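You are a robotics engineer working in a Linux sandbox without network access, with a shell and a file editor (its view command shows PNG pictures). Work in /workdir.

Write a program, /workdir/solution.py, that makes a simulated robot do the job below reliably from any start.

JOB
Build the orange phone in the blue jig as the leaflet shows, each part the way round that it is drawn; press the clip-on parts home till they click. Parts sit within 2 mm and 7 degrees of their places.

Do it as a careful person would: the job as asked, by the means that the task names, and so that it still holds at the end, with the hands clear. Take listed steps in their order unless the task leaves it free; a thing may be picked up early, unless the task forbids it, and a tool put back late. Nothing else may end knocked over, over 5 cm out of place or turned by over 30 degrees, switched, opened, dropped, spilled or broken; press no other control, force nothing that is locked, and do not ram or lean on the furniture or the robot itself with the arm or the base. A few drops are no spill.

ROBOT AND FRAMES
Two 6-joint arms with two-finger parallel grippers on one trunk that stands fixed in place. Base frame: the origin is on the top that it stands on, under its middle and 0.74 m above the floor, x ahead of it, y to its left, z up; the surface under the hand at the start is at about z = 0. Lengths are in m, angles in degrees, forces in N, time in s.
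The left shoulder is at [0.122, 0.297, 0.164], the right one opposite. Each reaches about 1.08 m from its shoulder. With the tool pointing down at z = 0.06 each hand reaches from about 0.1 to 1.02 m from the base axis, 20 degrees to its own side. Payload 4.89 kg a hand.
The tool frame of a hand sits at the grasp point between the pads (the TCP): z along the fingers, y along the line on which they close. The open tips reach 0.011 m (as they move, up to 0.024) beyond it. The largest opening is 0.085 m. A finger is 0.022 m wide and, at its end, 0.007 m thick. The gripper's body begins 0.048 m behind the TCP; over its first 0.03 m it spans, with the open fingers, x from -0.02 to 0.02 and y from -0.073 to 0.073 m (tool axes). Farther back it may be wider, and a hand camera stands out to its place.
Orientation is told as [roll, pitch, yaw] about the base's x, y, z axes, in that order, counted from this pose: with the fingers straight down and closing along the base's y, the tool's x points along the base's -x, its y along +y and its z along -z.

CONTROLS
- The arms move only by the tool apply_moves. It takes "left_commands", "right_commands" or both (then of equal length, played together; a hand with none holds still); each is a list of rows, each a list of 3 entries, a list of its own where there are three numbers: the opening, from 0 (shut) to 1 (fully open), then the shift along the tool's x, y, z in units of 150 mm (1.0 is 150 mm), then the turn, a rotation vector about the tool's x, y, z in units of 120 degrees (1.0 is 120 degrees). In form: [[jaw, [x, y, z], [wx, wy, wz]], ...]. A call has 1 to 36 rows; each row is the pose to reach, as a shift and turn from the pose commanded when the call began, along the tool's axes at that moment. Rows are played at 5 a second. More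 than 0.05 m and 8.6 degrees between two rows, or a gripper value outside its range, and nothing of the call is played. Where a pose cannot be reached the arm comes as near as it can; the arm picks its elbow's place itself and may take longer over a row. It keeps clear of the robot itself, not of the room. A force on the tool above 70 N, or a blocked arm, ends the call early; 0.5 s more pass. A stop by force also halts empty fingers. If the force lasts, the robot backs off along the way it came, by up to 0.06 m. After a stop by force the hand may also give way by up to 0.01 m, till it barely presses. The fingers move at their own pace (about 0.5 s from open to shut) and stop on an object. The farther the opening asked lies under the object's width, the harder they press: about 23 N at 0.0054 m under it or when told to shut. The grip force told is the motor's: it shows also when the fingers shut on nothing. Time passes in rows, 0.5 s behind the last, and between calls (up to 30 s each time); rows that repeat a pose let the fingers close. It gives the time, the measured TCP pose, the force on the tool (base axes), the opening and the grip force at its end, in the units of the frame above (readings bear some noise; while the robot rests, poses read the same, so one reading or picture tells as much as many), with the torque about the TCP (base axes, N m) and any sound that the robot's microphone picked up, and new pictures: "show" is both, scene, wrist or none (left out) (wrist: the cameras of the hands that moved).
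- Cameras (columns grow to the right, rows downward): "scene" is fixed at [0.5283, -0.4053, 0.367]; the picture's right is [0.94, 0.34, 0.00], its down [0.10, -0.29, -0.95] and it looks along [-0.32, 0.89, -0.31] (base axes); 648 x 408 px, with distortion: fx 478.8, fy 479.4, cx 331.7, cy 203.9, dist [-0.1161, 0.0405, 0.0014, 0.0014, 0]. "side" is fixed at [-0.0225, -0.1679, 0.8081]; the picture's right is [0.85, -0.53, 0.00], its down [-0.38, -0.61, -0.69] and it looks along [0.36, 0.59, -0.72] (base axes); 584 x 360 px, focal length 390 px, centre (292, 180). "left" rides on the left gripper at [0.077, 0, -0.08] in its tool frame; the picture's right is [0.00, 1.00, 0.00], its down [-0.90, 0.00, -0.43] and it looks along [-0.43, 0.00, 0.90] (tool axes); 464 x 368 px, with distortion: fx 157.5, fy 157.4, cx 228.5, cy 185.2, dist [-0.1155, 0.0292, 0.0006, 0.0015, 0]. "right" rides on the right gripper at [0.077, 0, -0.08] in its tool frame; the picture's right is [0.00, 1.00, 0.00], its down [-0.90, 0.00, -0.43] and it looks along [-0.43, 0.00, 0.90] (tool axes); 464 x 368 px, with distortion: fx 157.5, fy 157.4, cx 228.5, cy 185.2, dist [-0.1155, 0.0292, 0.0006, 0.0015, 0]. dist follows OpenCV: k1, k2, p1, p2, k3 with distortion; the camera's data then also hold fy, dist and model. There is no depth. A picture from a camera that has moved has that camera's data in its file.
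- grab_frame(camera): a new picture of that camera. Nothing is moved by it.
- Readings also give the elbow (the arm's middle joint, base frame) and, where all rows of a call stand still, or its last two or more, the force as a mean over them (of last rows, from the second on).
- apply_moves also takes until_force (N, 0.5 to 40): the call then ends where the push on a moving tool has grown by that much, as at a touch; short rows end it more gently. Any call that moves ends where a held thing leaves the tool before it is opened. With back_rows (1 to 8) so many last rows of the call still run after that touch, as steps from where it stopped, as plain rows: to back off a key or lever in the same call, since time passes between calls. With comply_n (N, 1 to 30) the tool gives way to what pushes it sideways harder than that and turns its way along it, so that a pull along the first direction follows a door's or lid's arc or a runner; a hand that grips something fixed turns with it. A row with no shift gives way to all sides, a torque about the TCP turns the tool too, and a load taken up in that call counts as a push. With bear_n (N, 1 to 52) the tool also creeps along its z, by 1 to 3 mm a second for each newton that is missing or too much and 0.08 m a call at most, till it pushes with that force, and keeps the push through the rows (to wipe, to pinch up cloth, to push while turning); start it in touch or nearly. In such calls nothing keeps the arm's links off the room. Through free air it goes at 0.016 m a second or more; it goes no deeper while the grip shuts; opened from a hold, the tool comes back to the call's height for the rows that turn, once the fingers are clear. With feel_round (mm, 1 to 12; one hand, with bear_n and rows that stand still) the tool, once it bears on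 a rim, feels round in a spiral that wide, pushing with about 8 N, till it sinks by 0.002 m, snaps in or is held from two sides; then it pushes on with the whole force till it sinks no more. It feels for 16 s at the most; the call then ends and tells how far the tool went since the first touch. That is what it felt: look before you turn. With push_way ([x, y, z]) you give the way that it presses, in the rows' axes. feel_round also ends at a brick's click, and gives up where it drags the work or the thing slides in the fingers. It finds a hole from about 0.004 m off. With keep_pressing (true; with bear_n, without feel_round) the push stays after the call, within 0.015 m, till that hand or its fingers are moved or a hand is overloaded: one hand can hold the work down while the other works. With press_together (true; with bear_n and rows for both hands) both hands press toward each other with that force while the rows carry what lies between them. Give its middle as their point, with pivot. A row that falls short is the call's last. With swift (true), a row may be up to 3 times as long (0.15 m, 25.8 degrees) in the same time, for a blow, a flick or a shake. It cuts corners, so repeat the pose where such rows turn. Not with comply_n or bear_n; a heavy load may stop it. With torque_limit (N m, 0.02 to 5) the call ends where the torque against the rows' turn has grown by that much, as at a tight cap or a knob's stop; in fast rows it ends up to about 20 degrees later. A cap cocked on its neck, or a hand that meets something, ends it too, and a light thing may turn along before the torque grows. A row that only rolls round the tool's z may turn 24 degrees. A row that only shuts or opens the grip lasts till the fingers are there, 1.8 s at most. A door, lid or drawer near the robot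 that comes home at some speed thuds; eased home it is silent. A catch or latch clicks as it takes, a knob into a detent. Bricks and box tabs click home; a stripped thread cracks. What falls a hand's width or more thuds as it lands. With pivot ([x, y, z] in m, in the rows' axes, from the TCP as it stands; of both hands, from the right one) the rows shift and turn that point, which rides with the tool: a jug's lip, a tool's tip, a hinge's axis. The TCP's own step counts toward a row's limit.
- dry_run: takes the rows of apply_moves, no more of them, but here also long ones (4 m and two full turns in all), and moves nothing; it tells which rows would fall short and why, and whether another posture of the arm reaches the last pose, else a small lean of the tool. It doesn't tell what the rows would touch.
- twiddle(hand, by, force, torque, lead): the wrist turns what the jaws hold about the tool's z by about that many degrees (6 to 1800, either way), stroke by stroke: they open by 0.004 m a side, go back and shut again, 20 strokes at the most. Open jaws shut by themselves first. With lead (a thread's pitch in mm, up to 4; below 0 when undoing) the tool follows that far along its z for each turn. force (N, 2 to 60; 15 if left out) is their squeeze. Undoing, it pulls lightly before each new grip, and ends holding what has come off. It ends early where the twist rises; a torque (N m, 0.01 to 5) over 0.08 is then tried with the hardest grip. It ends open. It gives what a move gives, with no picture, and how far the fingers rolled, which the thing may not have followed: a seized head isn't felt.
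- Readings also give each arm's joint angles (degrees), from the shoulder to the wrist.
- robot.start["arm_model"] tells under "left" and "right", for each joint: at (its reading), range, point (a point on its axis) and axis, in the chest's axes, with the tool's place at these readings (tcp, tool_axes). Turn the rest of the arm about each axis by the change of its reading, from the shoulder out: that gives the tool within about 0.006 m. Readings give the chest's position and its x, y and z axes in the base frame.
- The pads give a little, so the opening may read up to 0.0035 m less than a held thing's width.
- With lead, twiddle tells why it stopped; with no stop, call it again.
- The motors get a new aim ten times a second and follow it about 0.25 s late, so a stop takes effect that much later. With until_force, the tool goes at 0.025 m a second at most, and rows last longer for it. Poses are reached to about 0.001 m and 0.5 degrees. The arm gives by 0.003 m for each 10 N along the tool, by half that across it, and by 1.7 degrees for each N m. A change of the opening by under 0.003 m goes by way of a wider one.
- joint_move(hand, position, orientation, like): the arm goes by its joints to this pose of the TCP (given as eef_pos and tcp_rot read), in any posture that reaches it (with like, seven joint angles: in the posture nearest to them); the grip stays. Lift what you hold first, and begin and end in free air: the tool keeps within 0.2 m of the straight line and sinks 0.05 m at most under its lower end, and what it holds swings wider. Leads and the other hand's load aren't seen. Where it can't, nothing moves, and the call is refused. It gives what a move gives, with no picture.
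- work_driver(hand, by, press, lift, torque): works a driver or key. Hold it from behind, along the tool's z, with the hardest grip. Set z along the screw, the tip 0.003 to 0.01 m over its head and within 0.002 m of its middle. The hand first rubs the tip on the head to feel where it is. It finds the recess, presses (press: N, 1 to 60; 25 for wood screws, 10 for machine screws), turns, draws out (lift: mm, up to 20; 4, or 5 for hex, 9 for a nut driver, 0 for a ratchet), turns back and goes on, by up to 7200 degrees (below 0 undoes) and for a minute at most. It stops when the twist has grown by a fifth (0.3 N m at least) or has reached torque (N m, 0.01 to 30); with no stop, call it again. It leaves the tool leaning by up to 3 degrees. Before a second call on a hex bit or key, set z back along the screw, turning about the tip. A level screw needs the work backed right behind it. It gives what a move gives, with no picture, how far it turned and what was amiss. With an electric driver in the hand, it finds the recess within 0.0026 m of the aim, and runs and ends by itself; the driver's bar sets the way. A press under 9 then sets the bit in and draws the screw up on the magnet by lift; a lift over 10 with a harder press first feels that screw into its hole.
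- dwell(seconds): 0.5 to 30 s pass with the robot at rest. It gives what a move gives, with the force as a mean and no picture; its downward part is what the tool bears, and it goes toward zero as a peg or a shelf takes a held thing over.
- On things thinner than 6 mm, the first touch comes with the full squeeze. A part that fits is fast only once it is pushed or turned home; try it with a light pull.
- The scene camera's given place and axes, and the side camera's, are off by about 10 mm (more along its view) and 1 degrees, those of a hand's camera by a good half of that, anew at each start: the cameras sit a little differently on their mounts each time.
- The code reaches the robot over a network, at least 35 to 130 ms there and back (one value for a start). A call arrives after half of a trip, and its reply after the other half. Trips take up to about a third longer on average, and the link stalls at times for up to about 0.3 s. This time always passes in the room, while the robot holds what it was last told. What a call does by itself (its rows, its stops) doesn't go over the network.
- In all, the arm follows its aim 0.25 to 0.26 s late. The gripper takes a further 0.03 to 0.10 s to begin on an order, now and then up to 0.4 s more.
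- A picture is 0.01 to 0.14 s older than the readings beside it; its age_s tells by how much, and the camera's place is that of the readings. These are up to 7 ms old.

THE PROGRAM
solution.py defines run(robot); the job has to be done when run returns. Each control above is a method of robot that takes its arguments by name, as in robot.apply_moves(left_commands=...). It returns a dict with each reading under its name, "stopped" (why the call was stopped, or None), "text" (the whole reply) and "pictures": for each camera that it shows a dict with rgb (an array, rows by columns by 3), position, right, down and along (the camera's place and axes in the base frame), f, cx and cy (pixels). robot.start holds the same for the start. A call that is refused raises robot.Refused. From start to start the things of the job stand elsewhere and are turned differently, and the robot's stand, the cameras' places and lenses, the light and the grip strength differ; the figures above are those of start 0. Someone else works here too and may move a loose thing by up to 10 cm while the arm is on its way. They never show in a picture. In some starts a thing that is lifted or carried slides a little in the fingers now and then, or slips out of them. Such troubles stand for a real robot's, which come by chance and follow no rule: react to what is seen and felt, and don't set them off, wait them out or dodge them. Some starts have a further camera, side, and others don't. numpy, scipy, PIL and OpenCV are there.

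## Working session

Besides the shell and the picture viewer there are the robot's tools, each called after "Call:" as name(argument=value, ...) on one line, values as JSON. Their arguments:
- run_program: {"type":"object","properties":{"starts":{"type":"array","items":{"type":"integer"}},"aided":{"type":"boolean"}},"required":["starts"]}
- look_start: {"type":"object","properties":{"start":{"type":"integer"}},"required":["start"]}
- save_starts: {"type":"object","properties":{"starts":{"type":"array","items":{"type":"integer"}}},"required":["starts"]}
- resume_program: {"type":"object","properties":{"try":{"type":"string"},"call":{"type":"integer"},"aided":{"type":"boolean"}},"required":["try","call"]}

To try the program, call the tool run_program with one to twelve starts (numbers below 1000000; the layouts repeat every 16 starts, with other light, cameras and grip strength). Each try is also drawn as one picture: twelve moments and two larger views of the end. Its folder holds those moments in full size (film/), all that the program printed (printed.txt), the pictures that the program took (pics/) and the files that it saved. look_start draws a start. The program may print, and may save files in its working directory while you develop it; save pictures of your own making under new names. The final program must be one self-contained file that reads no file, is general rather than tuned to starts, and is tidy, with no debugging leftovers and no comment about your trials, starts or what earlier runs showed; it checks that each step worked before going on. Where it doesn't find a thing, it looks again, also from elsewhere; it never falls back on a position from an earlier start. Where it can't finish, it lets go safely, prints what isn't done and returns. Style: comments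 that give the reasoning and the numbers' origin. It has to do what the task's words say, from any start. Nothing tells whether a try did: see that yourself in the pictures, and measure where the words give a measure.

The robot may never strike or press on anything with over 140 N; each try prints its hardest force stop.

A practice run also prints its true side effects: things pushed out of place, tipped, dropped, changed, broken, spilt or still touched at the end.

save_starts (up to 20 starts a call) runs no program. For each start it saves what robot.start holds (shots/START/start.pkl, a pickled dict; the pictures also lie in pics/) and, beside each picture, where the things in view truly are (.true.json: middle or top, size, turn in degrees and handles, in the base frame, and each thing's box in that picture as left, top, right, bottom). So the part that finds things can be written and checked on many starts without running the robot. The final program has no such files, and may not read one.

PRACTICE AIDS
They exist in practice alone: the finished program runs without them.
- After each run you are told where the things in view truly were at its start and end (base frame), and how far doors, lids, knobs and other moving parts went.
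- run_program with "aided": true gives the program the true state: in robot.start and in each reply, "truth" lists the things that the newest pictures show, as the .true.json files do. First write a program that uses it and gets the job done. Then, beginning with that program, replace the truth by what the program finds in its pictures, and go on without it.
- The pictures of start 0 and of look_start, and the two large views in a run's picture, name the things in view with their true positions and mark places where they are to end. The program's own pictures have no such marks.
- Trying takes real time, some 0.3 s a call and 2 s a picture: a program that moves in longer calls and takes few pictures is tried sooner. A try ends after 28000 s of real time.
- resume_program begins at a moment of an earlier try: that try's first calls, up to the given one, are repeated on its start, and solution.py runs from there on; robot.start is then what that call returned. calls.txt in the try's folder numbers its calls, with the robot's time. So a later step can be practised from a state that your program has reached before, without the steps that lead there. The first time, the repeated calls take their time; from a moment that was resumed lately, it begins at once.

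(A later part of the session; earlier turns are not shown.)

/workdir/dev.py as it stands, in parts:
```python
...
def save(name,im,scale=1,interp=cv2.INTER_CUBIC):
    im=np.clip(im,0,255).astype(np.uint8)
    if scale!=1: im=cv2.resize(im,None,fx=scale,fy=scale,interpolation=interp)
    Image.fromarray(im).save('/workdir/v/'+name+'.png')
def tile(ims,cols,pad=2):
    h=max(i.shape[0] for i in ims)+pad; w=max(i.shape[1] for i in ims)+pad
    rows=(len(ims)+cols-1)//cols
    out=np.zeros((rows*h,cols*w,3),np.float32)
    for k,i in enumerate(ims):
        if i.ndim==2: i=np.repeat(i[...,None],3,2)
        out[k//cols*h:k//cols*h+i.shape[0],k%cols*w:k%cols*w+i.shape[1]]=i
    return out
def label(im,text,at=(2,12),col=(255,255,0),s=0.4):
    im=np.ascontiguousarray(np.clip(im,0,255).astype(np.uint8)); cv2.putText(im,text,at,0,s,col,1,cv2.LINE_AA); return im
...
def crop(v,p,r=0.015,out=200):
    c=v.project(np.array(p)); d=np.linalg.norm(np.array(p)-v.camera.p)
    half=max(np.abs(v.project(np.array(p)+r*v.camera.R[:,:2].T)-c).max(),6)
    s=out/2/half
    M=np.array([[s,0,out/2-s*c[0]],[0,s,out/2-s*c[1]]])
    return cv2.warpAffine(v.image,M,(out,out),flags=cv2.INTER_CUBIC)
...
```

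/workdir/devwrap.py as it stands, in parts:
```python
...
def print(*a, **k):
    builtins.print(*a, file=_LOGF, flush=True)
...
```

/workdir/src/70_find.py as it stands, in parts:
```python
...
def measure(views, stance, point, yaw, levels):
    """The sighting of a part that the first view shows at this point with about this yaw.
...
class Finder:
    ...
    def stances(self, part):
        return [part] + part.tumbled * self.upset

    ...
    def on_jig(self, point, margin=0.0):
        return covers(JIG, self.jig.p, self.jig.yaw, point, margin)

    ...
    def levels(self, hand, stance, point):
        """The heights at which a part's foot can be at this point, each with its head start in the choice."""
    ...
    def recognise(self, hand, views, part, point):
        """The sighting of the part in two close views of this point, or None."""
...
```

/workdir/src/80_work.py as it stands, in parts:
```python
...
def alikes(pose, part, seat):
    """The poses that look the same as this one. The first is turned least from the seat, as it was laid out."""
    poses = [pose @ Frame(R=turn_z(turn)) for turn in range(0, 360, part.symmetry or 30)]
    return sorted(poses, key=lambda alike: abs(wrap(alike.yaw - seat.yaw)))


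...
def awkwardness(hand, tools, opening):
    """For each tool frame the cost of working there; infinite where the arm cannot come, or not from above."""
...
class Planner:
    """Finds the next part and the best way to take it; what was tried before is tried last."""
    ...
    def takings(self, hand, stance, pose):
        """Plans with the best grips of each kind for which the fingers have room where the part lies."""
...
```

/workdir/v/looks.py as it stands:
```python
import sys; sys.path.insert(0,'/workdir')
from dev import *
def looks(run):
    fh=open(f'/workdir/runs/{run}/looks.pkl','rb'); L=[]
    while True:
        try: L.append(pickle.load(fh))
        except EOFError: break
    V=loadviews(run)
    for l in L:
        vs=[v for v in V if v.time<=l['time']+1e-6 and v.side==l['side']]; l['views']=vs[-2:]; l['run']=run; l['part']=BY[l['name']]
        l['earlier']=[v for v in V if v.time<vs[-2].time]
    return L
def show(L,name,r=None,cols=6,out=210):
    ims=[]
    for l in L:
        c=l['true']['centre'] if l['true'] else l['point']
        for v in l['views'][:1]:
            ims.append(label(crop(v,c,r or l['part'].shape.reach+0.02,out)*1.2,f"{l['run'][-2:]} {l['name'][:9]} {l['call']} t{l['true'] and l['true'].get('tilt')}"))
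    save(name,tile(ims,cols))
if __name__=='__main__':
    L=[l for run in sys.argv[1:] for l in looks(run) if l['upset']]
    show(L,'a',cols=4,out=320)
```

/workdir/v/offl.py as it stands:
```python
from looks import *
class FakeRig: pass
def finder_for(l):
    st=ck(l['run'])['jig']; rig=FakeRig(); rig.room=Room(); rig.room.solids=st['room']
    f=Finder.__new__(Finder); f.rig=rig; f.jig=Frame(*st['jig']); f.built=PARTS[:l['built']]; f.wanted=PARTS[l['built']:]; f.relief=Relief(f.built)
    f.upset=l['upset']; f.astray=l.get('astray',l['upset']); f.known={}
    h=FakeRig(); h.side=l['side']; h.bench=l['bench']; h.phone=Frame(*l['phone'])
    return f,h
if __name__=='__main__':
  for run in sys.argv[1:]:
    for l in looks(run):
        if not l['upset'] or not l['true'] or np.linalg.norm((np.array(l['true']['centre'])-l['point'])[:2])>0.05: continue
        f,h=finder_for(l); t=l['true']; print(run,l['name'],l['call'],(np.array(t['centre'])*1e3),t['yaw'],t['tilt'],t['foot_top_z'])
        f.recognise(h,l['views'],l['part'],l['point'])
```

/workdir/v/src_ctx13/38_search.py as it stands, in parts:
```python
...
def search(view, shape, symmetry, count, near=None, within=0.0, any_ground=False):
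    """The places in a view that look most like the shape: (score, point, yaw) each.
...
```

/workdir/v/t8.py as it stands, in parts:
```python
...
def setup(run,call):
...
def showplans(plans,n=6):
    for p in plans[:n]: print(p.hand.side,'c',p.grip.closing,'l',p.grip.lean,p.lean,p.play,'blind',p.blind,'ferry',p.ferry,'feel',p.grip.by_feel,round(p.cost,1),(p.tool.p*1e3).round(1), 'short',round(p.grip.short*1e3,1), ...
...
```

```bash
cd /workdir && cat > v/t9.py <<'EOF'
import sys; sys.path.insert(0,'/workdir'); sys.path.insert(0,'/workdir/v')
from looks import *
ims=[]
for run,calls,r in (('049_start120',(899,),0.025),('049_start119',(436,558,581),0.06),('049_start126',(727,),0.06),('049_start129',(650,),0.06)):
    for l in looks(run):
        if l['call'] in calls:
            c=l['true']['centre']
            for v in l['views']:
                ims.append(label(crop(v,c,r,330)*1.3,f"{run[-3:]} {l['name'][:9]} {l['call']} t{l['true'].get('tilt')}"))
save('a',tile(ims,4))
EOF
python3 v/t9.py
```

```text
(no output)
```

View /workdir/v/a.png

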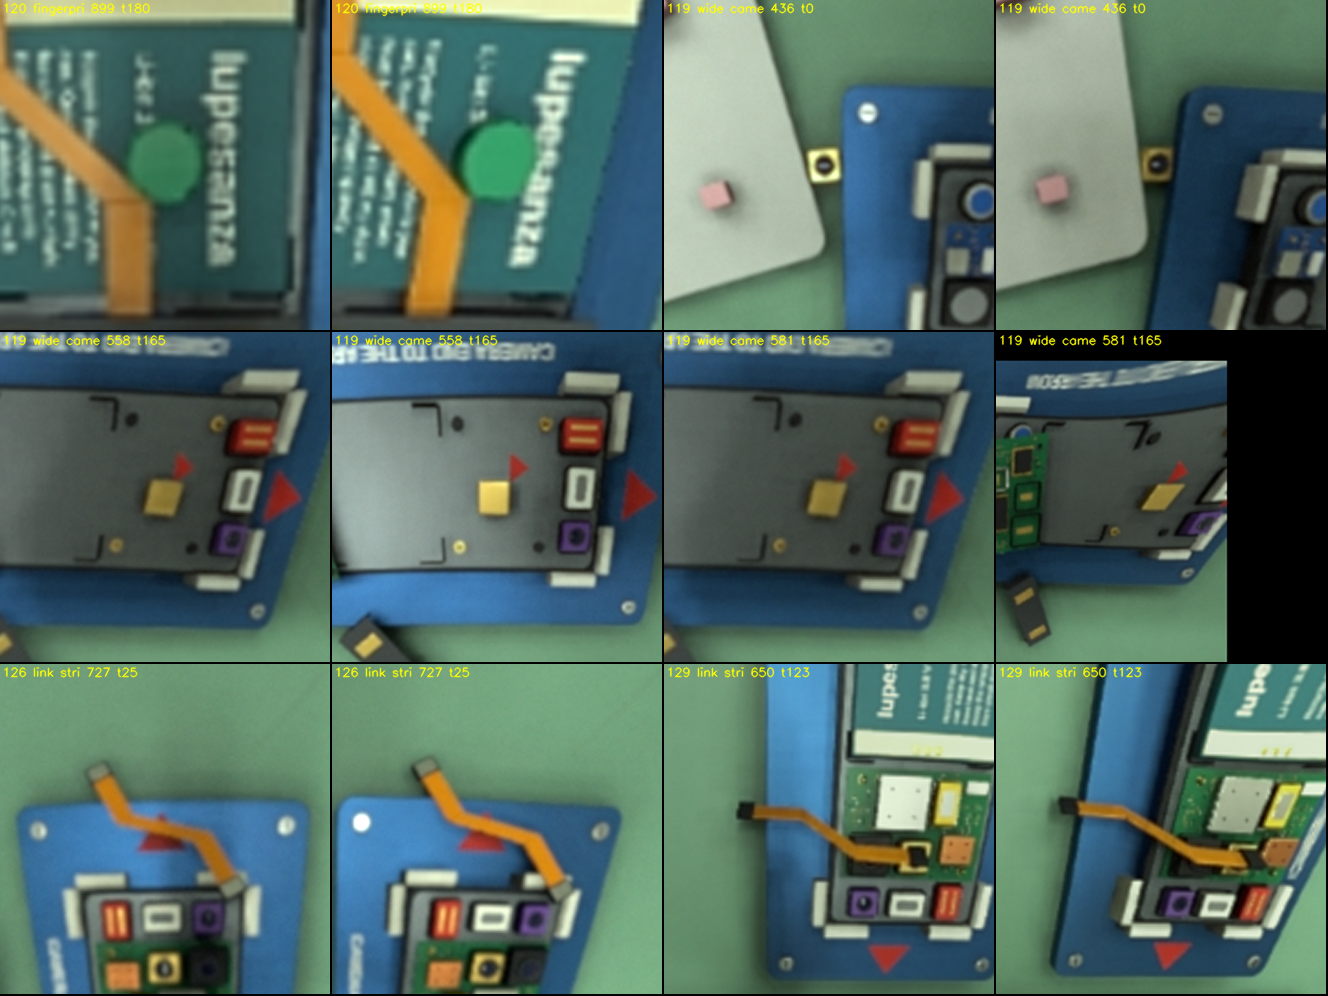

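```bash
cd /workdir && cat v/t8.py; cat src/60_grips.py; cat src/30_fit.py
```

```text
from offl import *
def setup(run,call):
    l=[l for l in looks(run) if l['call']==call][0]; f,h=finder_for(l)
    class Rob: start=replies(run)[call-1][3]; Refused=Exception
    rig=Rig(Rob); rig.room=f.rig.room; f.rig=rig
    st=ck(run)['jig']
    for s,d in st['hands'].items(): rig.hands[s].bench=d['bench']; rig.hands[s].phone=Frame(*d['phone']); rig.hands[s].mount.error=Frame(*d['mount'])
    f.overview=loadviews(run)[:22]
    hand=rig.hands[l['side']]
    seen=f.recognise(hand,l['views'],l['part'],l['point'])
    return l,f,hand,seen
def showplans(plans,n=6):
    for p in plans[:n]: print(p.hand.side,'c',p.grip.closing,'l',p.grip.lean,p.lean,p.play,'blind',p.blind,'ferry',p.ferry,'feel',p.grip.by_feel,round(p.cost,1),(p.tool.p*1e3).round(1), 'short',round(p.grip.short*1e3,1), p.grip.below_foot)
if __name__=='__main__':
    l,f,hand,seen=setup('042_start93',466); P=Planner(f)
    for h in P.hands:
        plans=sorted(P.plans(h,seen),key=lambda p:p.cost); showplans(plans,4); showplans([p for p in plans if not p.ferry],3)
    trace('042_start93',466,480)
    V=[v for v in loadviews('042_start93') if v.tag=='main camera'][:8]
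    save('a',tile([label(v.image,str(v.by[1:4])) for v in V],3))


# ----------------------------------------------------------------------------------------------
# Where the fingers can go
# ----------------------------------------------------------------------------------------------
PLAY, RELEASE = 0.004, 0.0015       # between each open pad and the part: in the open, and among other parts
# Leaning about the closing line keeps the wrist off the bases, the mast and the walls.
LEANS = (0, 12, -12, 22, -22, 32, -32, 42, -42)
# With under 2 mm of a side between them, the tips ride over its top; from 3.6 mm on they hold well.
DEPTHS = np.array([2.8, 3.6, 6]) * MM
SKIM = 0.6 * MM                     # the tips stay this far over what a part lies on


def nip_frame(point, closing, lean, opening):
    """The tool that closes along this direction (degrees), with the fingertips' lowest edge at the point.

    Upright, that is the middle of their ends; leaned, it is their lower corner.
    """
    return tool_frame(point, closing - 90, (0, lean, 0)) @ Frame([FINGER_HALF_WIDTH * np.sign(lean), 0, -fingertip(opening)])


@cache
def finger_points(opening, thickness):
    """Points (tool axes) on the ends and narrow faces of the fingers.

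    The fingers are taken 0.8 mm larger all round, since the arm stops about that far from its aim.
    """
    edge = FINGER_HALF_WIDTH + 0.8 * MM
    ends = [(x, 0) for x in np.linspace(-edge, edge, 33)]
    x, back = np.array(ends + [(s * edge, z * MM) for s in BOTH for z in range(1, 12)]).T
    across = opening / 2 + np.linspace(0, thickness + 0.8 * MM, 14)
    return np.stack(np.broadcast_arrays(x, np.r_[across, -across][:, None], fingertip(opening) - back), -1).reshape(-1, 3)


class Relief:
    """Heights of the jig and of what is built in it, in the frame's axes."""

    STEP, SIZE = 0.25 * MM, np.array([900, 560])

    def __init__(self, parts):
        self.heights = np.full(self.SIZE, -JIG_PAD * MM, np.float32)
        # The fingers may land on the frame and the boards, but should keep off the other parts: those count 0.8 mm higher.
        placed = [(JIG, Frame([0, 0, -JIG_PAD * MM]))]
        placed += [(part.shape, part.place.shifted((0 if part.thin else 0.8 * MM) * UP)) for part in parts]
        for top in sorted((pose(top) for shape, pose in placed for top, _, _ in shape.solids), key=lambda ring: ring[0, 2]):
            cv2.fillConvexPoly(self.heights, self.cells(top)[:, ::-1], float(top[0, 2]))

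    def cells(self, points):
        return np.clip(points[:, :2] / self.STEP + self.SIZE / 2, 0, self.SIZE - 1).round().astype(np.int32)

    def under(self, point, radius):
        """The heights within a square round a point."""
        low, high = self.cells(np.array([point - radius, point + radius]))
        return self.heights[low[0]:high[0] + 1, low[1]:high[1] + 1]

    def headroom(self, points):
        return np.min(points[:, 2] - self.heights[tuple(self.cells(points).T)])


class Grip:
    """A way to hold a part: the fingertips' lowest edge is at a point of it, as nip_frame takes it.

    tool and tips: the tool and the open fingertips' corners, in the part's axes. Grips of one kind differ
    only by some mm. spare: how much of its depth it can lose. by_feel: the tips have to be pressed on what
    is under them.
    """

    def __init__(self, point, closing, lean, width, kind, weakness, spare=MM, by_feel=False):
        self.tool, self.closing, self.lean, self.width = nip_frame(point, closing, lean, width), closing, lean, width
        span = width / 2 + PLAY + FINGER_THICKNESS
        self.tips = self.tool([[i * FINGER_HALF_WIDTH, j * span, fingertip(width)] for i, j in CORNERS])
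        self.below_foot = point[2] < 0
        self.kind, self.weakness, self.spare, self.by_feel = (closing, lean, kind), weakness, spare, by_feel
        self.short, self.cost = 0.0, weakness

    def lack(self, relief, pose, play, thickness=FINGER_THICKNESS):
        """How far too low the fingers are for what is round the part at this pose (frame's axes)."""
        return max(0.0, -relief.headroom((pose @ self.tool)(finger_points(self.width, thickness + play))))


def all_grips(part, leans=LEANS):
    """The grips by a part's sides and by its handles."""
    found, depths = [], {*DEPTHS, np.clip(part.sides[2] - SKIM, DEPTHS[0], 9 * MM)}
    for quarter in range(4):
        closing, width = 90 * quarter + part.skew, part.sides[quarter % 2]
        for lean in leans if width < FULL_OPENING - 2 * PLAY else []:
            # The pads have to cover a small part's middle; the frame and the cover can be held off it.
            shifts = [0, 1.5, -1.5] if lean else [0, 4, -4] if part.skew else [*range(-10, 11)]
            shifts += [-50, -39, -31, -20, 20, 31, 39, 50] if part.shape.reach > 0.06 else []
            # In a tight spot, the outer 6 mm of a part will do.
            outer = round(part.sides[1 - quarter % 2] / MM / 2) + 5
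            ends = [outer, -outer] if 10 < outer < 32 and not lean else []
            for along, depth in product(shifts + ends, depths):
                # Along the tool's x: the finger's middle, or its low corner 2.5 mm past the part's middle.
                point = turn_z(closing + 90) @ [(along - 2.5 * np.sign(lean)) * MM, 0, part.sides[2] - depth]
                weakness = 0.04 * (abs(along) + abs(lean)) + 0.4 * bool(lean) - (min(depth, DEPTHS[1]) + 0.15 * depth) / MM
                weakness += 3 * (along in ends) + 3 * bool(lean and part.skew)      # a leaned pad only just covers a corner
                found.append(Grip(point, closing, lean, width, round(along / 11), weakness, depth - 2.4 * MM))
    for (*point, width, closing), turn in product(part.handles, (0, 180)):
        weakness = 0.04 * np.hypot(*point[:2])
        found.append(Grip(np.array(point) * MM, closing + turn, 0, width * MM, tuple(point), weakness, by_feel=True))
    return found


def seating_grips(part, built):
    """All grips, cheapest first by their cost for setting the part in after these others.

    short: how far above its seat the part still is when the fingers meet walls or neighbours.
    """
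    grips, relief, neighbours = all_grips(part), Relief(built), Relief([other for other in built if not other.thin])
    for grip in grips:
        grip.short = grip.lack(relief, part.place, RELEASE)
    # Let go within the 2 mm of a pocket's walls, a part is guided to its seat; from higher up it tumbles.
    guided = max(2 * MM, min(grip.short for grip in grips if not grip.by_feel) + 1.5 * MM)
    for grip in grips:
        grip.cost += (0.6 * grip.short + 3 * max(0, grip.short - guided)) / MM
        # Held by one plug, the strip may be askew by 3 degrees, which is 3 mm at the other.
        grip.cost += 12 * (part.shape is LINK_STRIP and grip.closing % 180 == 90)
        # A finger that meets a neighbour only with its outer edge can wedge in beside it and lift the board
        # out. Upright, it comes to rest on the pocket's wall first; a leaned one's corner may slip past that.
        for obstacles, outer, cost in [(relief, 2.8 * MM, 3)] + [(neighbours, 4.5 * MM, 7)] * bool(grip.lean):
            whole, inner = [grip.lack(obstacles, part.place, 0, FINGER_THICKNESS - less) for less in (0, outer)]
            grip.cost += cost * (whole > inner + 0.9 * MM)
    return sorted(grips, key=lambda grip: grip.cost)


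def press_tools(part, spot, relief):
    """Tool frames (phone's axes) that put the shut fingertips on a spot of the seated part, clear of
    its neighbours, with a cost each."""
    points, found = finger_points(0.0, FINGER_THICKNESS), []
    for closing in (0, 90, 180, 270):
        for lean in LEANS[:-2]:
            options = []
            for x in (0,) if lean else (0, 3, -3, 6, -6, 9, -9):
                for y in (0, 2, -2, 4, -4):
                    tool = part.place @ nip_frame(spot + turn_z(closing + 90) @ [x * MM, y * MM, 0], closing, lean, 0.0)
                    short = max(0.0, -relief.headroom(tool(points)))
                    options.append((3 * short / MM + 0.05 * np.hypot(x, 2 * y) + 0.02 * abs(lean) + 0.3 * bool(lean), tool))
            found.append(min(options, key=lambda option: option[0]))
    return found
# ----------------------------------------------------------------------------------------------
# Shapes, and fitting them to pictures
# ----------------------------------------------------------------------------------------------
# Typical colours of top faces in balanced pictures.
PALETTE = dict(
    ground=(0, 0, 0), black=(39, 42, 38), glass=(32, 35, 32), plate=(80, 90, 84), post=(38, 42, 40), grey=(84, 91, 83),
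    white=(160, 171, 152), steel=(155, 163, 143), gold=(170, 155, 85), brass=(165, 148, 72), copper=(155, 100, 52),
    red=(125, 47, 36), orange=(170, 97, 38), rust=(108, 55, 18), yellow=(158, 143, 50), cream=(180, 182, 138),
    green=(48, 116, 77), board=(38, 80, 48), teal=(48, 85, 82), blue=(45, 82, 115), navy=(50, 70, 100),
    azure=(47, 84, 130), purple=(72, 52, 92), slate=(48, 54, 52), lens=(32, 34, 48), ring=(32, 36, 35), leg=(22, 28, 24),
    hole=(35, 38, 31), vent=(39, 42, 38), text=(77, 112, 106))
METALS = ("steel", "brass", "copper", "gold")
GLARE = (170, 180, 158)     # seen from straight above, metal shines up to this white
BRIGHTNESS = (0.6, 1.6)     # a face in shade or with a sheen has this share of its typical brightness
# Brightness, red against green, blue against both. Gloss and shade hardly change hue, so it counts more.
COLOUR_AXES = np.array([[0.33, 0.33, 0.33], [2.5, -2.5, 0], [-1.25, -1.25, 2.5]], np.float32).T


def box(x, y, length, width, corner=0.0):
    """Outline (mm) of a rectangle about x, y with rounded corners."""
    angles = np.radians([q * 90 + a for q in range(4) for a in ((0, 22.5, 45, 67.5, 90) if corner else (45,))])
    signs = np.repeat([[1, 1], [-1, 1], [-1, -1], [1, -1]], len(angles) // 4, 0)
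    return [x, y] + signs * [length / 2 - corner, width / 2 - corner] + corner * np.c_[np.cos(angles), np.sin(angles)]


def disc(x, y, diameter):
    angles = np.radians(np.arange(0, 360, 15))
    return [x, y] + diameter / 2 * np.c_[np.cos(angles), np.sin(angles)]


def solid(outline, bottom, top, colour, foot=None):
    """A convex block between two heights (mm); foot is its outline at the bottom, if that differs."""
    rings = (outline, top), (outline if foot is None else foot, bottom)
    return [(*(np.c_[ring, np.full(len(ring), z)] * MM for ring, z in rings), colour)]


def mark(outline, height, colour):
    """A flat print, or a hole, on a face."""
    return solid(outline, height + 0.01, height + 0.01, colour)


class Shape:
    """Blocks in a part's own axes: x along the phone to its bottom end, z up from the part's foot.

    level is the height (mm) of the face that shows most; sag is how far the foot hangs below a pedestal.
    """

    FINE = 3            # samples per cell and axis when drawing
    SIDE_SHADE = 0.6    # upright faces get about this share of a top face's light

    def __init__(self, level, *solids, sag=0.0):
        self.level, self.sag, self.face = level * MM, sag * MM, UP
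        self.solids = sorted(sum(solids, []), key=lambda s: s[0][0, 2])
        self.colours = ["ground"] + sorted({colour for _, _, colour in self.solids})
        self.points = np.vstack([ring for top, foot, _ in self.solids for ring in (top, foot)])
        self.reach = np.linalg.norm(self.points[:, :2], axis=1).max()
        self.height = self.points[:, 2].max()
        paint = np.array([PALETTE[colour] for colour in self.colours], np.float32)
        metal = np.isin(self.colours, METALS)[:, None]
        self.paints = [paint]
        if metal.any() and self.reach < 0.013:      # on the larger things metal is a small share
            self.paints.append(np.where(metal, np.minimum(1.3 * paint + 55, GLARE), paint).astype(np.float32))

    def tumbled(self, turn):
        """The shape as it lies after this rotation, with its lowest point at z = 0."""
        turned = self.points @ turn.T
        place, solids = Frame([*-(turned.min(0) + turned.max(0))[:2] / 2, -turned[:, 2].min()], turn), []
        for top, foot, colour in self.solids:
            corners = place(np.vstack([top, foot]))
            upper = corners[corners[:, 2] > corners[:, 2].max() - 0.3 * np.ptp(corners[:, 2]) - 1e-9]
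            solids.append((upper[cv2.convexHull(np.float32(upper[:, :2] / MM), returnPoints=False)[:, 0]], corners, colour))
        widest = max((top for top, _, _ in solids), key=lambda top: cv2.contourArea(np.float32(top[:, :2] / MM)))
        shape = Shape(widest[:, 2].max() / MM, solids)
        shape.solids, shape.face = solids, turn @ UP
        return shape

    def cast(self, points, eye):
        """Where the rays from the eye through these points meet the level."""
        return eye[:2] + (points[:, :2] - eye[:2]) * (eye[2] - self.level) / np.maximum(eye[2] - points[:, 2:], MM)

    def lettered(self, shares):
        """The share of each cell that is not to be compared: text differs by maker, a lens by the lamp in it."""
        return shares @ np.isin(self.colours, ("text", "lens")).astype(np.float32)

    def draw(self, eye, middle, size, step):
        """Each colour's share of each cell of a plan (as View.plan gives it), seen from the eye."""
        canvas = np.zeros(np.multiply(size, self.FINE), np.uint8)
        origin = (np.array(canvas.shape) - 1) / 2
        for top, foot, colour in self.solids[::1 if eye @ self.face > 0 else -1]:      # the farthest first
            rings = [((self.cast(ring, eye) - middle) * self.FINE / step + origin)[:, ::-1] for ring in (top, foot)]
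            # Filling includes the outline's own samples, so it is drawn in by half a sample.
            rings = [((r - 0.5 * np.sign(np.round(r - r.mean(0), 3))) * 16).round().astype(np.int32) for r in rings]
            index = 2 * self.colours.index(colour)
            if foot[:, 2].min() < top[0, 2]:
                cv2.fillConvexPoly(canvas, cv2.convexHull(np.vstack(rings)), index + 1, shift=4)
            cv2.fillConvexPoly(canvas, rings[0], index, shift=4)
        rows, columns = np.ogrid[:canvas.shape[0], :canvas.shape[1]]
        count = 2 * len(self.colours)
        cells = (rows // self.FINE * size[1] + columns // self.FINE) * count + canvas
        shares = np.bincount(cells.ravel(), minlength=size[0] * size[1] * count).reshape(*size, count)
        shares = shares.astype(np.float32) / self.FINE ** 2
        return shares[..., ::2] + self.SIDE_SHADE * shares[..., 1::2]


def blur(image, sigma):
    return cv2.GaussianBlur(image, (0, 0), sigma).reshape(image.shape)


class Comparison:
    """A shape drawn at a pose and compared with a view.

    Each colour's value is solved for, and only detail of about the size soft (m) or a pixel is
    compared, so light, colour cast, gloss and soft shadows hardly matter. Gives the normal equations
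    (weight, pull) for a small shift and turn of the shape about its origin in the base's axes.
    """

    def __init__(self, view, shape, pose, soft=0.0):
        eye = pose.inverse()(view.camera.p)
        pixel = np.linalg.norm(eye - [0, 0, shape.level]) / view.focal[0]
        smooth = np.hypot(0.6 * pixel, soft)
        sigma = step = np.hypot(0.45 * pixel, smooth)       # the camera's own blur is about 0.45 pixels
        outline = shape.cast(shape.points, eye)
        low, high = outline.min(0) - 5 * sigma, outline.max(0) + 5 * sigma
        middle, size = (low + high) / 2, np.minimum((high - low) / step, 900).astype(int) + 1
        fine = 1 if step < 1.2 * pixel else 3
        image, valid = view.plan(pose @ Frame([*middle, shape.level]), fine * size, step / fine)
        centres = np.s_[fine // 2::fine, fine // 2::fine]
        image, valid = blur(image, fine * smooth / step)[centres].copy(), valid[centres]
        shares = blur(shape.draw(eye, middle, size, step), 0.96)
        clear = cv2.erode(valid.astype(np.float32), np.ones((3, 3), np.uint8))[..., None]
        clear[shape.lettered(shares) > 0.25] = 0
        valid = (clear[..., 0] > 0) & (blur(shares[..., 0], 1.5) < 0.995)
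        self.weight, self.pull, self.explained = np.zeros((6, 6)), np.zeros(6), 0.0
        self.shape, self.shares, self.colours = shape, shares[valid], image[valid] @ COLOUR_AXES
        if valid.sum() < 40:
            return
        means = (shares[valid] ** 3).T @ image[valid] / ((shares[valid] ** 3).sum(0)[:, None] + 1e-9)
        detail, layers = [a - 0.9 * blur(a * clear, 2.5) / (blur(clear, 2.5) + 1e-4) for a in (image, shares)]
        seen, drawn = detail[valid], layers[valid]
        trust = np.ones((len(seen), 1), np.float32)
        for _ in range(2):
            ridge = 0.15 * np.eye(len(means))
            colours = np.linalg.solve(drawn.T @ (drawn * trust) + ridge, drawn.T @ (seen * trust) + ridge @ means)
            miss = seen - drawn @ colours.astype(np.float32)
            energy = np.zeros(size, np.float32)
            energy[valid] = (miss ** 2).sum(1)
            # Glints, neighbours and hard shadows leave large misses; those places count less.
            scale = 2 * energy[valid].mean() + 3.0
            trust = 1 / (1 + blur(energy, 1.0)[valid][:, None] / scale)
        predicted = layers @ colours.astype(np.float32)
        slopes = [cv2.Sobel(predicted, cv2.CV_32F, dx, 1 - dx, ksize=1)[valid] / (2 * step) for dx in (0, 1)]
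        x, y = ((np.argwhere(valid) - (size - 1) / 2) * step + middle).T
        z, one, nil = shape.level + 0 * x, 1 + 0 * x, 0 * x
        rise = np.stack([nil, nil, one, y, -x, nil], 1) / (eye[2] - shape.level)
        motion = [np.stack([one, nil, nil, nil, z, -y], 1) + rise * (x - eye[0])[:, None],
                  np.stack([nil, one, nil, -z, nil, x], 1) + rise * (y - eye[1])[:, None]]
        # Neighbouring cells share their errors, so about ten of them count as one measurement.
        trust = trust[:, 0] / (10 * np.sum(trust * miss ** 2) / trust.sum() + 10)
        for slope, moves in zip(slopes, motion):
            self.pull -= moves.T @ (trust * (slope * miss).sum(1))
            for other_slope, other_moves in zip(slopes, motion):
                self.weight += moves.T @ (other_moves * (trust * (slope * other_slope).sum(1))[:, None])
        axes = np.kron(np.eye(2), pose.R)
        self.weight, self.pull = axes @ self.weight @ axes.T, axes @ self.pull
        self.explained = 1 - np.sum(miss ** 2) / np.sum((seen - seen.mean(0)) ** 2)

    @property
    def likeness(self):
        """Like explained, but in the shape's usual colours: only the ground's and the brightness are free."""
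        if not self.explained:
            return 0.0
        misses = []
        for paint in self.shape.paints:
            terms = np.dstack([self.shares[:, :1, None] * np.eye(3), self.shares @ paint @ COLOUR_AXES])
            amounts = np.linalg.lstsq(terms.reshape(-1, 4), self.colours.ravel(), rcond=None)[0]
            amounts[3] = np.clip(amounts[3], *BRIGHTNESS)
            misses.append(np.sum((terms @ amounts - self.colours) ** 2))
        return 1 - min(misses) / np.sum((self.colours - self.colours.mean(0)) ** 2)


def nudged(pose, change):
    """A pose shifted and turned about its origin by a six-vector (m, radians; base axes)."""
    return Frame(pose.p + change[:3], turn_by(np.degrees(change[3:])) @ pose.R)


def offset(pose, reference):
    return np.r_[pose.p - reference.p, np.radians(turn_of(pose.R @ reference.R.T))]


SOFTS = (1.2 * MM, 0.6 * MM, 0.0)     # blurred pictures pull from farther off, sharp ones tell most


def fit(views, shape, guess, free, softs=SOFTS):
    """The pose at which the shape agrees best with the views, and the last comparisons.

    free names what may change, in the guess's own axes: x, y, z for shifts and X, Y, Z for turns.
    """
    moves = np.kron(np.eye(2), guess.R)[:, ["xyzXYZ".index(name) for name in free]]
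    # A weak pull (5 mm, 10 degrees) toward the guess keeps in place what the pictures do not tell.
    prior = np.diag(1 / np.repeat([5 * MM, np.radians(10)], 3) ** 2)
    pose = guess
    for soft in softs:
        for _ in range(6):
            compared = [Comparison(view, shape, pose, soft) for view in views]
            weight = prior + sum(c.weight for c in compared)
            pull = sum(c.pull for c in compared) - prior @ offset(pose, guess)
            change = moves @ np.linalg.solve(moves.T @ weight @ moves, moves.T @ pull)
            moved = np.linalg.norm(change[:3]) + shape.reach * np.linalg.norm(change[3:])
            pose = nudged(pose, change * min(1.0, (2 * soft + MM) / (moved + 1e-9)))
            if moved < 0.03 * MM + 0.15 * soft:
                break
    return pose, compared


def calibrate(views, shape, pose):
    """Finds a hand camera's mount, and the place and yaw of a shape lying level, from views of it."""
    mount = views[0].mount
    for soft in np.repeat([6, 3, 1.2, 0.0], 5) * MM:
        weight, pull = np.diag(1 / np.repeat([0.02, 0.05, 0.05], 3) ** 2), np.zeros(9)
        for view in views:
            # To a picture, moving the camera is the same as moving the shape the other way.
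            camera, moves = view.camera, np.zeros((6, 9))
            moves[:3, :3] = moves[3:, 3:6] = -camera.R
            moves[:3, 3:6] = -np.cross(camera.R.T, pose.p - camera.p).T
            moves[0, 6] = moves[1, 7] = moves[5, 8] = 1
            compared = Comparison(view, shape, pose, soft)
            weight += moves.T @ compared.weight @ moves
            pull += moves.T @ compared.pull
        change = np.linalg.solve(weight, pull)
        mount.error = mount.error @ nudged(Frame(), change[:6])
        pose = nudged(pose, np.r_[change[6:8], 0, 0, 0, change[8]])
    return pose, [Comparison(view, shape, pose).explained for view in views]
```

```bash
cd /workdir && cat > v/t9.py <<'EOF'
import sys; sys.path.insert(0,'/workdir'); sys.path.insert(0,'/workdir/v')
from t8 import *
l,f,hand,seen=setup('049_start120',899)
part=l['part']; print(l['point'],l['true']['centre'])
for st in f.stances(part):
    for pair in (l['views'],l['views'][::-1]):
        for score,place,yaw in search(pair[0],st.shape,st.symmetry,1,l['point'],0.004+0.5*part.shape.reach,True):
            s=measure(pair,st,place,yaw,f.levels(hand,st,place))
            print(f.stances(part).index(st),round(float(score),2),(place*1e3).round(1),(s.pose.p*1e3).round(1),round(s.agreed,2),round(s.merit,2))
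l,f,hand,seen=setup('049_start126',727); P=Planner(f)
print(seen.pose.p,seen.pose.tilt)
for h in P.hands:
    for pose in alikes(seen.pose,seen.stance,h.phone@P.part.place):
        T=P.takings(h,seen.stance,pose); print(h.side,len(T)); showplans(T,30)
        print(awkwardness(h,[p.tool for p in T],0.085) if T else '')
EOF
python3 v/t9.py 2>&1 | cut -c1-200
```

```text
  right seen
[ 0.3355 -0.0849  0.0298] [0.336, -0.086, 0.027]
0 0.16 [335.5 -86.5  29.8] [335.7 -85.4  24.4] 0.23 0.21
0 0.07 [331.9 -86.4  29.8] [335.7 -85.4  24.4] 0.23 0.21
1 0.53 [336.3 -84.9  29.8] [335.6 -85.5  24.4] 0.19 0.26
1 0.62 [334.8 -84.9  29.8] [335.6 -85.5  24.4] 0.19 0.26
2 0.45 [337.9 -85.7  29.8] [339.7 -85.6  24.4] 0.17 0.04
2 0.38 [336.6 -85.2  29.8] [333.4 -85.3  24.4] -0.02 0.09
  left seen [0: [330.3 425.   10.5] 120 tilt 21.6 0.51 0.62]
[0.3303 0.425  0.0105] 21.58700178296236
left 0

left 0

right 0

right 0
```

```bash
cd /workdir && ls runs/*/looks.pkl | wc -l && cat > v/t10.py <<'EOF'
import sys,glob; sys.path.insert(0,'/workdir'); sys.path.insert(0,'/workdir/v')
from offl import *
import io,contextlib
runs=sorted(p.split('/')[-2] for p in glob.glob('/workdir/runs/*/looks.pkl'))[int(sys.argv[1])::2]
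for run in runs:
    try: L=looks(run); ck(run)['jig']
    except Exception as e: continue
    for l in L:
        if not l.get('astray') or not l['true']: continue
        f,h=finder_for(l); part=l['part']
        if not f.on_jig(l['point']) or part.long: continue
        with contextlib.redirect_stdout(io.StringIO()): seen=f.recognise(h,l['views'],part,l['point'])
        c=np.array(l['true']['centre']); out=[]
        for st in f.stances(part):
            sc=[(search(v,st.shape,st.symmetry,1,l['point'],0.004+0.5*part.shape.reach,True) or [(0,np.zeros(3),0)])[0] for v in l['views']]
            out.append(f"{sc[0][0]:.2f}/{sc[1][0]:.2f}")
        d=np.linalg.norm((c-l['point'])[:2])*1e3
        print(run,l['call'],part.name[:12].ljust(12),f"d{d:4.0f} tilt {l['true']['tilt']:4}",' '.join(out), 'SEEN' if seen else '-', f"s{f.stances(part).index(seen.stance)} {seen.agreed:.2f} err {np.linalg.norm((seen.pose.p-c)[:2])*1e3:.0f}" if seen else '',flush=True)
EOF
(timeout 560 python3 v/t10.py 0 > v/t10a.txt 2>&1 &  timeout 560 python3 v/t10.py 1 > v/t10b.txt 2>&1; wait); cat v/t10a.txt v/t10b.txt | sort | cut -c1-130
```

```text
74
038_start66 1008 card reader  d 180 tilt    0 0.04/0.18 0.00/0.04 0.11/0.46 0.34/0.46 - 
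038_start66 158 headphone ja d 143 tilt    0 0.00/0.00 0.00/0.00 0.00/0.00 0.00/0.00 - 
038_start66 222 earpiece     d   3 tilt   90 0.09/0.15 0.40/0.31 0.54/0.52 0.57/0.62 SEEN s3 0.77 err 1
038_start66 315 selfie camer d 171 tilt  180 0.00/0.00 0.00/0.00 0.00/0.00 - 
038_start66 476 loudspeaker  d   3 tilt   42 0.55/0.49 0.50/0.39 0.38/0.41 SEEN s0 0.56 err 2
038_start66 482 loudspeaker  d   3 tilt   42 0.54/0.51 0.50/0.41 0.39/0.41 SEEN s0 0.53 err 1
038_start66 488 loudspeaker  d   3 tilt   42 0.55/0.30 0.49/0.38 0.40/0.35 - 
038_start66 492 loudspeaker  d   1 tilt   42 0.54/0.50 0.49/0.41 0.37/0.41 SEEN s0 0.57 err 2
038_start66 498 loudspeaker  d   3 tilt   42 0.54/0.30 0.48/0.37 0.38/0.37 SEEN s0 0.30 err 1
038_start66 504 loudspeaker  d   3 tilt   42 0.53/0.50 0.49/0.39 0.38/0.38 SEEN s0 0.57 err 2
038_start66 510 loudspeaker  d   3 tilt   42 0.54/0.51 0.49/0.40 0.39/0.40 SEEN s0 0.56 err 2
038_start66 516 loudspeaker  d   3 tilt   42 0.52/0.30 0.47/0.37 0.40/0.33 - 
038_start66 520 loudspeaker  d   2 tilt   42 0.52/0.51 0.49/0.42 0.39/0.40 SEEN s0 0.55 err 2
038_start66 526 loudspeaker  d   3 tilt   42 0.55/0.30 0.49/0.37 0.40/0.36 - 
038_start66 530 loudspeaker  d   2 tilt   42 0.55/0.31 0.51/0.36 0.37/0.36 SEEN s0 0.32 err 2
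038_start66 536 loudspeaker  d   3 tilt   42 0.52/0.30 0.47/0.37 0.39/0.34 - 
038_start66 540 loudspeaker  d   2 tilt   42 0.52/0.50 0.48/0.40 0.40/0.40 SEEN s0 0.55 err 2
038_start66 546 loudspeaker  d   3 tilt   42 0.54/0.30 0.48/0.37 0.40/0.35 - 
038_start66 550 loudspeaker  d   2 tilt   42 0.53/0.32 0.49/0.37 0.39/0.36 SEEN s0 0.31 err 1
038_start66 563 loudspeaker  d   3 tilt   42 0.55/0.30 0.50/0.38 0.39/0.36 SEEN s0 0.31 err 1
038_start66 630 port board   d   3 tilt   14 0.56/0.48 0.00/0.13 SEEN s0 0.60 err 0
038_start66 637 port board   d   2 tilt   14 0.56/0.58 0.00/0.07 SEEN s0 0.62 err 0
038_start66 642 port board   d   0 tilt   14 0.58/0.54 0.00/0.01 SEEN s0 0.65 err 1
038_start66 658 port board   d   2 tilt   13 0.51/0.58 0.00/0.12 SEEN s0 0.62 err 0
038_start66 664 port board   d   2 tilt   13 0.51/0.52 0.00/0.13 SEEN s0 0.58 err 0
038_start66 670 port board   d   2 tilt   13 0.52/0.58 0.00/0.12 SEEN s0 0.63 err 0
038_start66 676 port board   d   2 tilt   13 0.54/0.53 0.00/0.13 SEEN s0 0.64 err 0
038_start66 682 port board   d   2 tilt   13 0.52/0.50 0.00/0.12 SEEN s0 0.60 err 0
038_start66 688 port board   d   2 tilt   13 0.50/0.50 0.00/0.11 SEEN s0 0.62 err 1
038_start66 694 port board   d   2 tilt   13 0.51/0.58 0.00/0.11 SEEN s0 0.60 err 0
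038_start66 700 port board   d   2 tilt   13 0.50/0.58 0.00/0.12 SEEN s0 0.64 err 0
038_start66 721 port board   d   1 tilt   12 0.47/0.62 0.00/0.15 SEEN s0 0.62 err 1
038_start66 755 wide camera  d   0 tilt  180 0.00/0.00 0.62/0.92 0.54/0.61 SEEN s1 0.81 err 1
038_start66 939 square shiel d  10 tilt    0 0.65/0.56 0.65/0.56 0.30/0.33 SEEN s0 0.68 err 0
038_start67 1022 port board   d 110 tilt   10 0.12/0.16 0.04/0.13 - 
038_start67 1026 port board   d   2 tilt   10 0.62/0.56 0.07/0.16 SEEN s0 0.57 err 1
038_start67 1040 port board   d 112 tilt   22 0.14/0.14 0.08/0.00 - 
038_start67 1044 port board   d   0 tilt   22 0.60/0.34 0.01/0.00 SEEN s0 0.57 err 0
038_start67 1084 port board   d 111 tilt   15 0.15/0.19 0.10/0.18 - 
038_start67 1089 port board   d   3 tilt   15 0.61/0.44 0.16/0.08 SEEN s0 0.58 err 1
038_start67 1106 port board   d 110 tilt   15 0.15/0.15 0.09/0.00 - 
038_start67 1110 port board   d   1 tilt   15 0.62/0.39 0.13/0.02 SEEN s0 0.57 err 1
038_start67 1170 wide camera  d 183 tilt   90 0.03/0.00 0.00/0.01 0.14/0.52 - 
038_start67 1260 main camera  d  92 tilt    0 0.04/0.00 0.05/0.03 0.02/0.01 - 
038_start67 1264 main camera  d  76 tilt    0 0.69/0.27 0.73/0.30 0.41/0.30 SEEN s0 0.38 err 87
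038_start67 1282 main camera  d  91 tilt    0 0.08/0.09 0.09/0.10 0.09/0.10 - 
038_start67 1286 main camera  d  87 tilt    0 0.70/0.55 0.74/0.59 0.44/0.46 SEEN s0 0.47 err 87
038_start67 1299 main camera  d 104 tilt    0 0.00/0.00 0.00/0.00 0.29/0.18 - 
038_start67 1303 main camera  d  87 tilt    0 0.68/0.54 0.72/0.58 0.43/0.44 SEEN s0 0.45 err 87
038_start67 1318 main camera  d  95 tilt    0 0.04/0.00 0.05/0.02 0.23/0.20 - 
038_start67 1322 main camera  d  87 tilt    0 0.71/0.53 0.74/0.56 0.42/0.45 SEEN s0 0.45 err 88
038_start67 1339 main camera  d  96 tilt    0 0.04/0.02 0.05/0.03 0.16/0.13 - 
038_start67 1343 main camera  d  88 tilt    0 0.61/0.53 0.65/0.57 0.41/0.43 SEEN s0 0.35 err 88
038_start67 1357 main camera  d  91 tilt    0 0.02/0.00 0.03/0.00 0.01/0.10 - 
038_start67 1361 main camera  d  88 tilt    0 0.65/0.52 0.69/0.56 0.44/0.43 SEEN s0 0.39 err 86
038_start67 1366 main camera  d  86 tilt    0 0.69/0.66 0.72/0.69 0.45/0.42 SEEN s0 0.36 err 84
038_start67 1386 main camera  d  90 tilt    0 0.29/0.48 0.35/0.52 0.46/0.37 SEEN s0 0.45 err 85
038_start67 1406 main camera  d  94 tilt    0 0.05/0.04 0.06/0.05 0.09/0.13 - 
038_start67 1410 main camera  d  85 tilt    0 0.65/0.57 0.69/0.61 0.45/0.45 SEEN s0 0.43 err 88
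038_start67 1415 main camera  d  88 tilt    0 0.69/0.51 0.73/0.55 0.43/0.42 SEEN s1 0.38 err 85
038_start67 1435 main camera  d  93 tilt    0 0.08/0.05 0.09/0.06 0.10/0.13 - 
038_start67 1439 main camera  d  85 tilt    0 0.68/0.51 0.72/0.55 0.43/0.43 SEEN s1 0.41 err 87
038_start67 1459 main camera  d  91 tilt    0 0.01/0.00 0.02/0.00 0.08/0.08 - 
038_start67 1463 main camera  d  87 tilt    0 0.67/0.53 0.71/0.57 0.43/0.43 SEEN s0 0.40 err 88
038_start67 1480 main camera  d  92 tilt    0 0.06/0.07 0.08/0.08 0.07/0.07 - 
038_start67 1484 main camera  d  88 tilt    0 0.61/0.53 0.66/0.58 0.45/0.44 SEEN s0 0.38 err 88
038_start67 1595 card reader  d 152 tilt    0 0.00/0.00 0.00/0.00 0.00/0.00 0.00/0.00 - 
038_start67 1609 card reader  d 211 tilt    0 0.00/0.00 0.00/0.00 0.00/0.00 0.00/0.00 - 
038_start67 1685 copper shiel d  15 tilt   90 0.00/0.13 0.00/0.11 0.00/0.24 0.00/0.14 SEEN s2 0.51 err 1
038_start67 1713 copper shiel d  15 tilt   90 0.00/0.00 0.00/0.00 0.00/0.00 0.00/0.00 - 
038_start67 210 earpiece     d 120 tilt    9 0.17/0.08 0.04/0.06 0.18/0.09 0.22/0.10 - 
038_start67 214 earpiece     d  25 tilt    9 0.00/0.08 0.00/0.00 0.00/0.00 0.00/0.00 - 
038_start67 460 selfie camer d 199 tilt    0 0.06/0.01 0.07/0.02 0.06/0.04 - 
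038_start67 779 port board   d   2 tilt   10 0.53/0.56 0.12/0.12 SEEN s0 0.68 err 0
038_start67 784 port board   d   0 tilt   10 0.56/0.59 0.13/0.10 SEEN s0 0.84 err 1
038_start67 804 port board   d   4 tilt    0 0.52/0.53 0.19/0.18 SEEN s0 0.76 err 1
038_start67 809 port board   d   1 tilt    0 0.56/0.48 0.09/0.07 SEEN s0 0.80 err 2
038_start67 827 port board   d   4 tilt    0 0.59/0.53 0.21/0.14 SEEN s0 0.73 err 1
038_start67 861 port board   d 110 tilt   10 0.15/0.12 0.09/0.00 - 
038_start67 866 port board   d   3 tilt   10 0.67/0.53 0.11/0.19 SEEN s0 0.50 err 2
038_start67 891 port board   d 112 tilt   15 0.16/0.12 0.11/0.00 - 
038_start67 895 port board   d   4 tilt   15 0.62/0.34 0.07/0.00 SEEN s0 0.55 err 1
038_start67 939 port board   d 112 tilt   16 0.14/0.18 0.09/0.16 - 
038_start67 943 port board   d   3 tilt   16 0.61/0.37 0.15/0.00 SEEN s0 0.61 err 1
038_start67 975 port board   d 111 tilt   15 0.14/0.13 0.08/0.00 - 
038_start67 980 port board   d   2 tilt   15 0.65/0.40 0.11/0.20 SEEN s0 0.52 err 1
039_start70 603 copper shiel d   0 tilt    0 0.36/0.92 0.35/0.93 0.07/0.41 0.05/0.40 SEEN s0 0.83 err 0
039_start70 608 copper shiel d   0 tilt    0 0.96/0.90 0.97/0.91 0.46/0.47 0.41/0.42 SEEN s0 0.84 err 1
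039_start78 425 port board   d   3 tilt    9 0.39/0.54 0.10/0.00 SEEN s0 0.75 err 1
039_start78 716 card reader  d   2 tilt    0 0.88/0.81 0.47/0.42 0.26/0.48 0.60/0.61 SEEN s0 0.87 err 1
039_start79 232 selfie camer d  74 tilt   90 0.00/0.00 0.00/0.00 0.00/0.00 - 
039_start79 531 wide camera  d   1 tilt  180 0.00/0.00 0.00/0.93 0.37/0.59 SEEN s1 0.87 err 1
039_start80 678 copper shiel d   1 tilt    3 0.93/0.94 0.93/0.94 0.49/0.46 0.45/0.43 SEEN s0 0.76 err 0
039_start80 698 copper shiel d   1 tilt    0 0.90/0.95 0.90/0.95 0.46/0.46 0.47/0.41 SEEN s0 0.62 err 1
039_start80 715 copper shiel d   2 tilt    0 0.93/0.94 0.93/0.95 0.46/0.46 0.46/0.42 SEEN s0 0.78 err 1
039_start80 736 copper shiel d   1 tilt    0 0.93/0.94 0.93/0.94 0.46/0.44 0.48/0.41 SEEN s0 0.69 err 1
039_start80 754 copper shiel d   1 tilt    0 0.91/0.95 0.91/0.95 0.46/0.44 0.47/0.42 SEEN s0 0.76 err 1
039_start80 766 copper shiel d   1 tilt    0 0.93/0.96 0.93/0.96 0.47/0.43 0.46/0.41 SEEN s0 0.75 err 0
039_start80 784 copper shiel d   1 tilt    0 0.92/0.94 0.92/0.95 0.46/0.46 0.46/0.40 SEEN s0 0.67 err 0
039_start80 798 copper shiel d   2 tilt    0 0.89/0.89 0.89/0.90 0.46/0.44 0.42/0.41 SEEN s0 0.63 err 1
039_start80 808 copper shiel d   2 tilt    0 0.89/0.91 0.89/0.90 0.43/0.43 0.42/0.38 SEEN s0 0.67 err 0
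039_start81 190 earpiece     d 210 tilt  180 0.00/0.01 0.00/0.00 0.00/0.00 0.00/0.04 - 
039_start81 471 vibration mo d   8 tilt    0 0.18/0.55 0.00/0.00 0.00/0.11 SEEN s0 0.80 err 0
039_start81 885 copper shiel d   0 tilt   33 0.85/0.81 0.86/0.81 0.46/0.37 0.47/0.38 SEEN s0 0.35 err 0
042_start87 616 copper shiel d   6 tilt  180 0.94/0.79 0.94/0.75 0.46/0.48 0.43/0.47 SEEN s1 0.62 err 1
042_start87 632 copper shiel d   6 tilt  180 0.71/0.93 0.72/0.93 0.30/0.45 0.32/0.40 SEEN s1 0.71 err 1
042_start87 701 copper shiel d   1 tilt  180 0.81/0.80 0.81/0.81 0.40/0.46 0.36/0.38 SEEN s1 0.49 err 1
042_start87 706 copper shiel d   1 tilt  180 0.78/0.79 0.78/0.81 0.44/0.44 0.45/0.39 SEEN s0 0.32 err 1
042_start87 772 copper shiel d   1 tilt  180 0.07/0.82 0.07/0.83 0.22/0.47 0.16/0.38 SEEN s1 0.48 err 1
042_start87 841 copper shiel d   0 tilt  180 0.71/0.85 0.71/0.86 0.46/0.47 0.34/0.41 SEEN s1 0.44 err 1
042_start87 857 copper shiel d   0 tilt  180 0.36/0.83 0.37/0.84 0.32/0.47 0.18/0.41 SEEN s1 0.43 err 1
042_start87 873 copper shiel d   0 tilt  180 0.05/0.79 0.06/0.80 0.19/0.46 0.15/0.40 SEEN s1 0.45 err 1
042_start87 889 copper shiel d   0 tilt  180 0.09/0.83 0.11/0.84 0.07/0.47 0.06/0.40 SEEN s1 0.45 err 1
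042_start87 905 copper shiel d   2 tilt  180 0.07/0.80 0.06/0.81 0.13/0.48 0.09/0.43 SEEN s1 0.50 err 1
042_start87 921 copper shiel d   0 tilt  180 0.15/0.79 0.17/0.80 0.21/0.42 0.14/0.38 SEEN s1 0.43 err 1
045_start102 518 copper shiel d 216 tilt    0 0.00/0.00 0.00/0.00 0.32/0.00 0.25/0.00 - 
047_start112 516 main camera  d 121 tilt    0 0.70/0.50 0.73/0.54 0.42/0.43 SEEN s0 0.53 err 115
047_start112 536 main camera  d 121 tilt    0 0.68/0.49 0.71/0.54 0.43/0.42 SEEN s0 0.37 err 115
047_start112 568 main camera  d 153 tilt    0 0.15/0.00 0.14/0.00 0.11/0.21 - 
047_start112 572 main camera  d 110 tilt    0 0.72/0.52 0.74/0.56 0.40/0.32 SEEN s0 0.37 err 109
047_start112 588 main camera  d 119 tilt    0 0.61/0.50 0.64/0.55 0.39/0.44 SEEN s0 0.38 err 111
047_start112 614 main camera  d 116 tilt    0 0.68/0.53 0.71/0.57 0.39/0.42 SEEN s0 0.41 err 111
047_start112 636 main camera  d 117 tilt    0 0.65/0.50 0.68/0.55 0.40/0.43 SEEN s0 0.39 err 110
047_start112 648 main camera  d 137 tilt    0 0.01/0.00 0.06/0.00 0.04/0.20 - 
047_start112 652 main camera  d 119 tilt    0 0.00/0.00 0.00/0.02 0.24/0.18 - 
047_start112 674 main camera  d 127 tilt    0 0.60/0.53 0.64/0.57 0.42/0.35 SEEN s0 0.34 err 119
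047_start112 685 main camera  d 144 tilt    0 0.00/0.00 0.04/0.00 0.05/0.21 - 
047_start112 689 main camera  d 123 tilt    0 0.67/0.51 0.71/0.55 0.40/0.41 SEEN s0 0.41 err 118
047_start112 703 main camera  d 124 tilt    0 0.69/0.51 0.72/0.56 0.41/0.43 SEEN s0 0.36 err 118
047_start112 723 main camera  d 145 tilt    0 0.00/0.00 0.04/0.00 0.01/0.15 - 
047_start112 727 main camera  d 127 tilt    0 0.74/0.51 0.78/0.55 0.43/0.40 SEEN s0 0.45 err 118
049_start119 436 wide camera  d   9 tilt    0 0.06/0.00 0.09/0.00 0.41/0.00 - 
049_start119 474 wide camera  d   9 tilt    0 0.13/0.30 0.11/0.12 0.40/0.27 SEEN s0 0.71 err 2
049_start119 497 wide camera  d  10 tilt    0 0.05/0.25 0.12/0.12 0.36/0.27 SEEN s0 0.72 err 1
049_start119 558 wide camera  d  77 tilt  165 0.00/0.00 0.00/0.00 0.69/0.31 SEEN s2 0.53 err 75
049_start119 581 wide camera  d  77 tilt  165 0.00/0.00 0.00/0.00 0.72/0.35 - 
049_start119 585 wide camera  d 103 tilt  165 0.00/0.00 0.03/0.00 0.48/0.00 - 
049_start120 899 fingerprint  d   1 tilt  180 0.16/0.07 0.53/0.62 0.45/0.38 - 
049_start120 903 fingerprint  d  34 tilt  180 0.00/0.00 0.00/0.00 0.00/0.00 - 
049_start122 412 wide camera  d  11 tilt    0 0.20/0.39 0.17/0.18 0.56/0.31 SEEN s0 0.84 err 1
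049_start126 302 loudspeaker  d   6 tilt    0 0.72/0.45 0.11/0.25 0.38/0.63 SEEN s0 0.72 err 2
```

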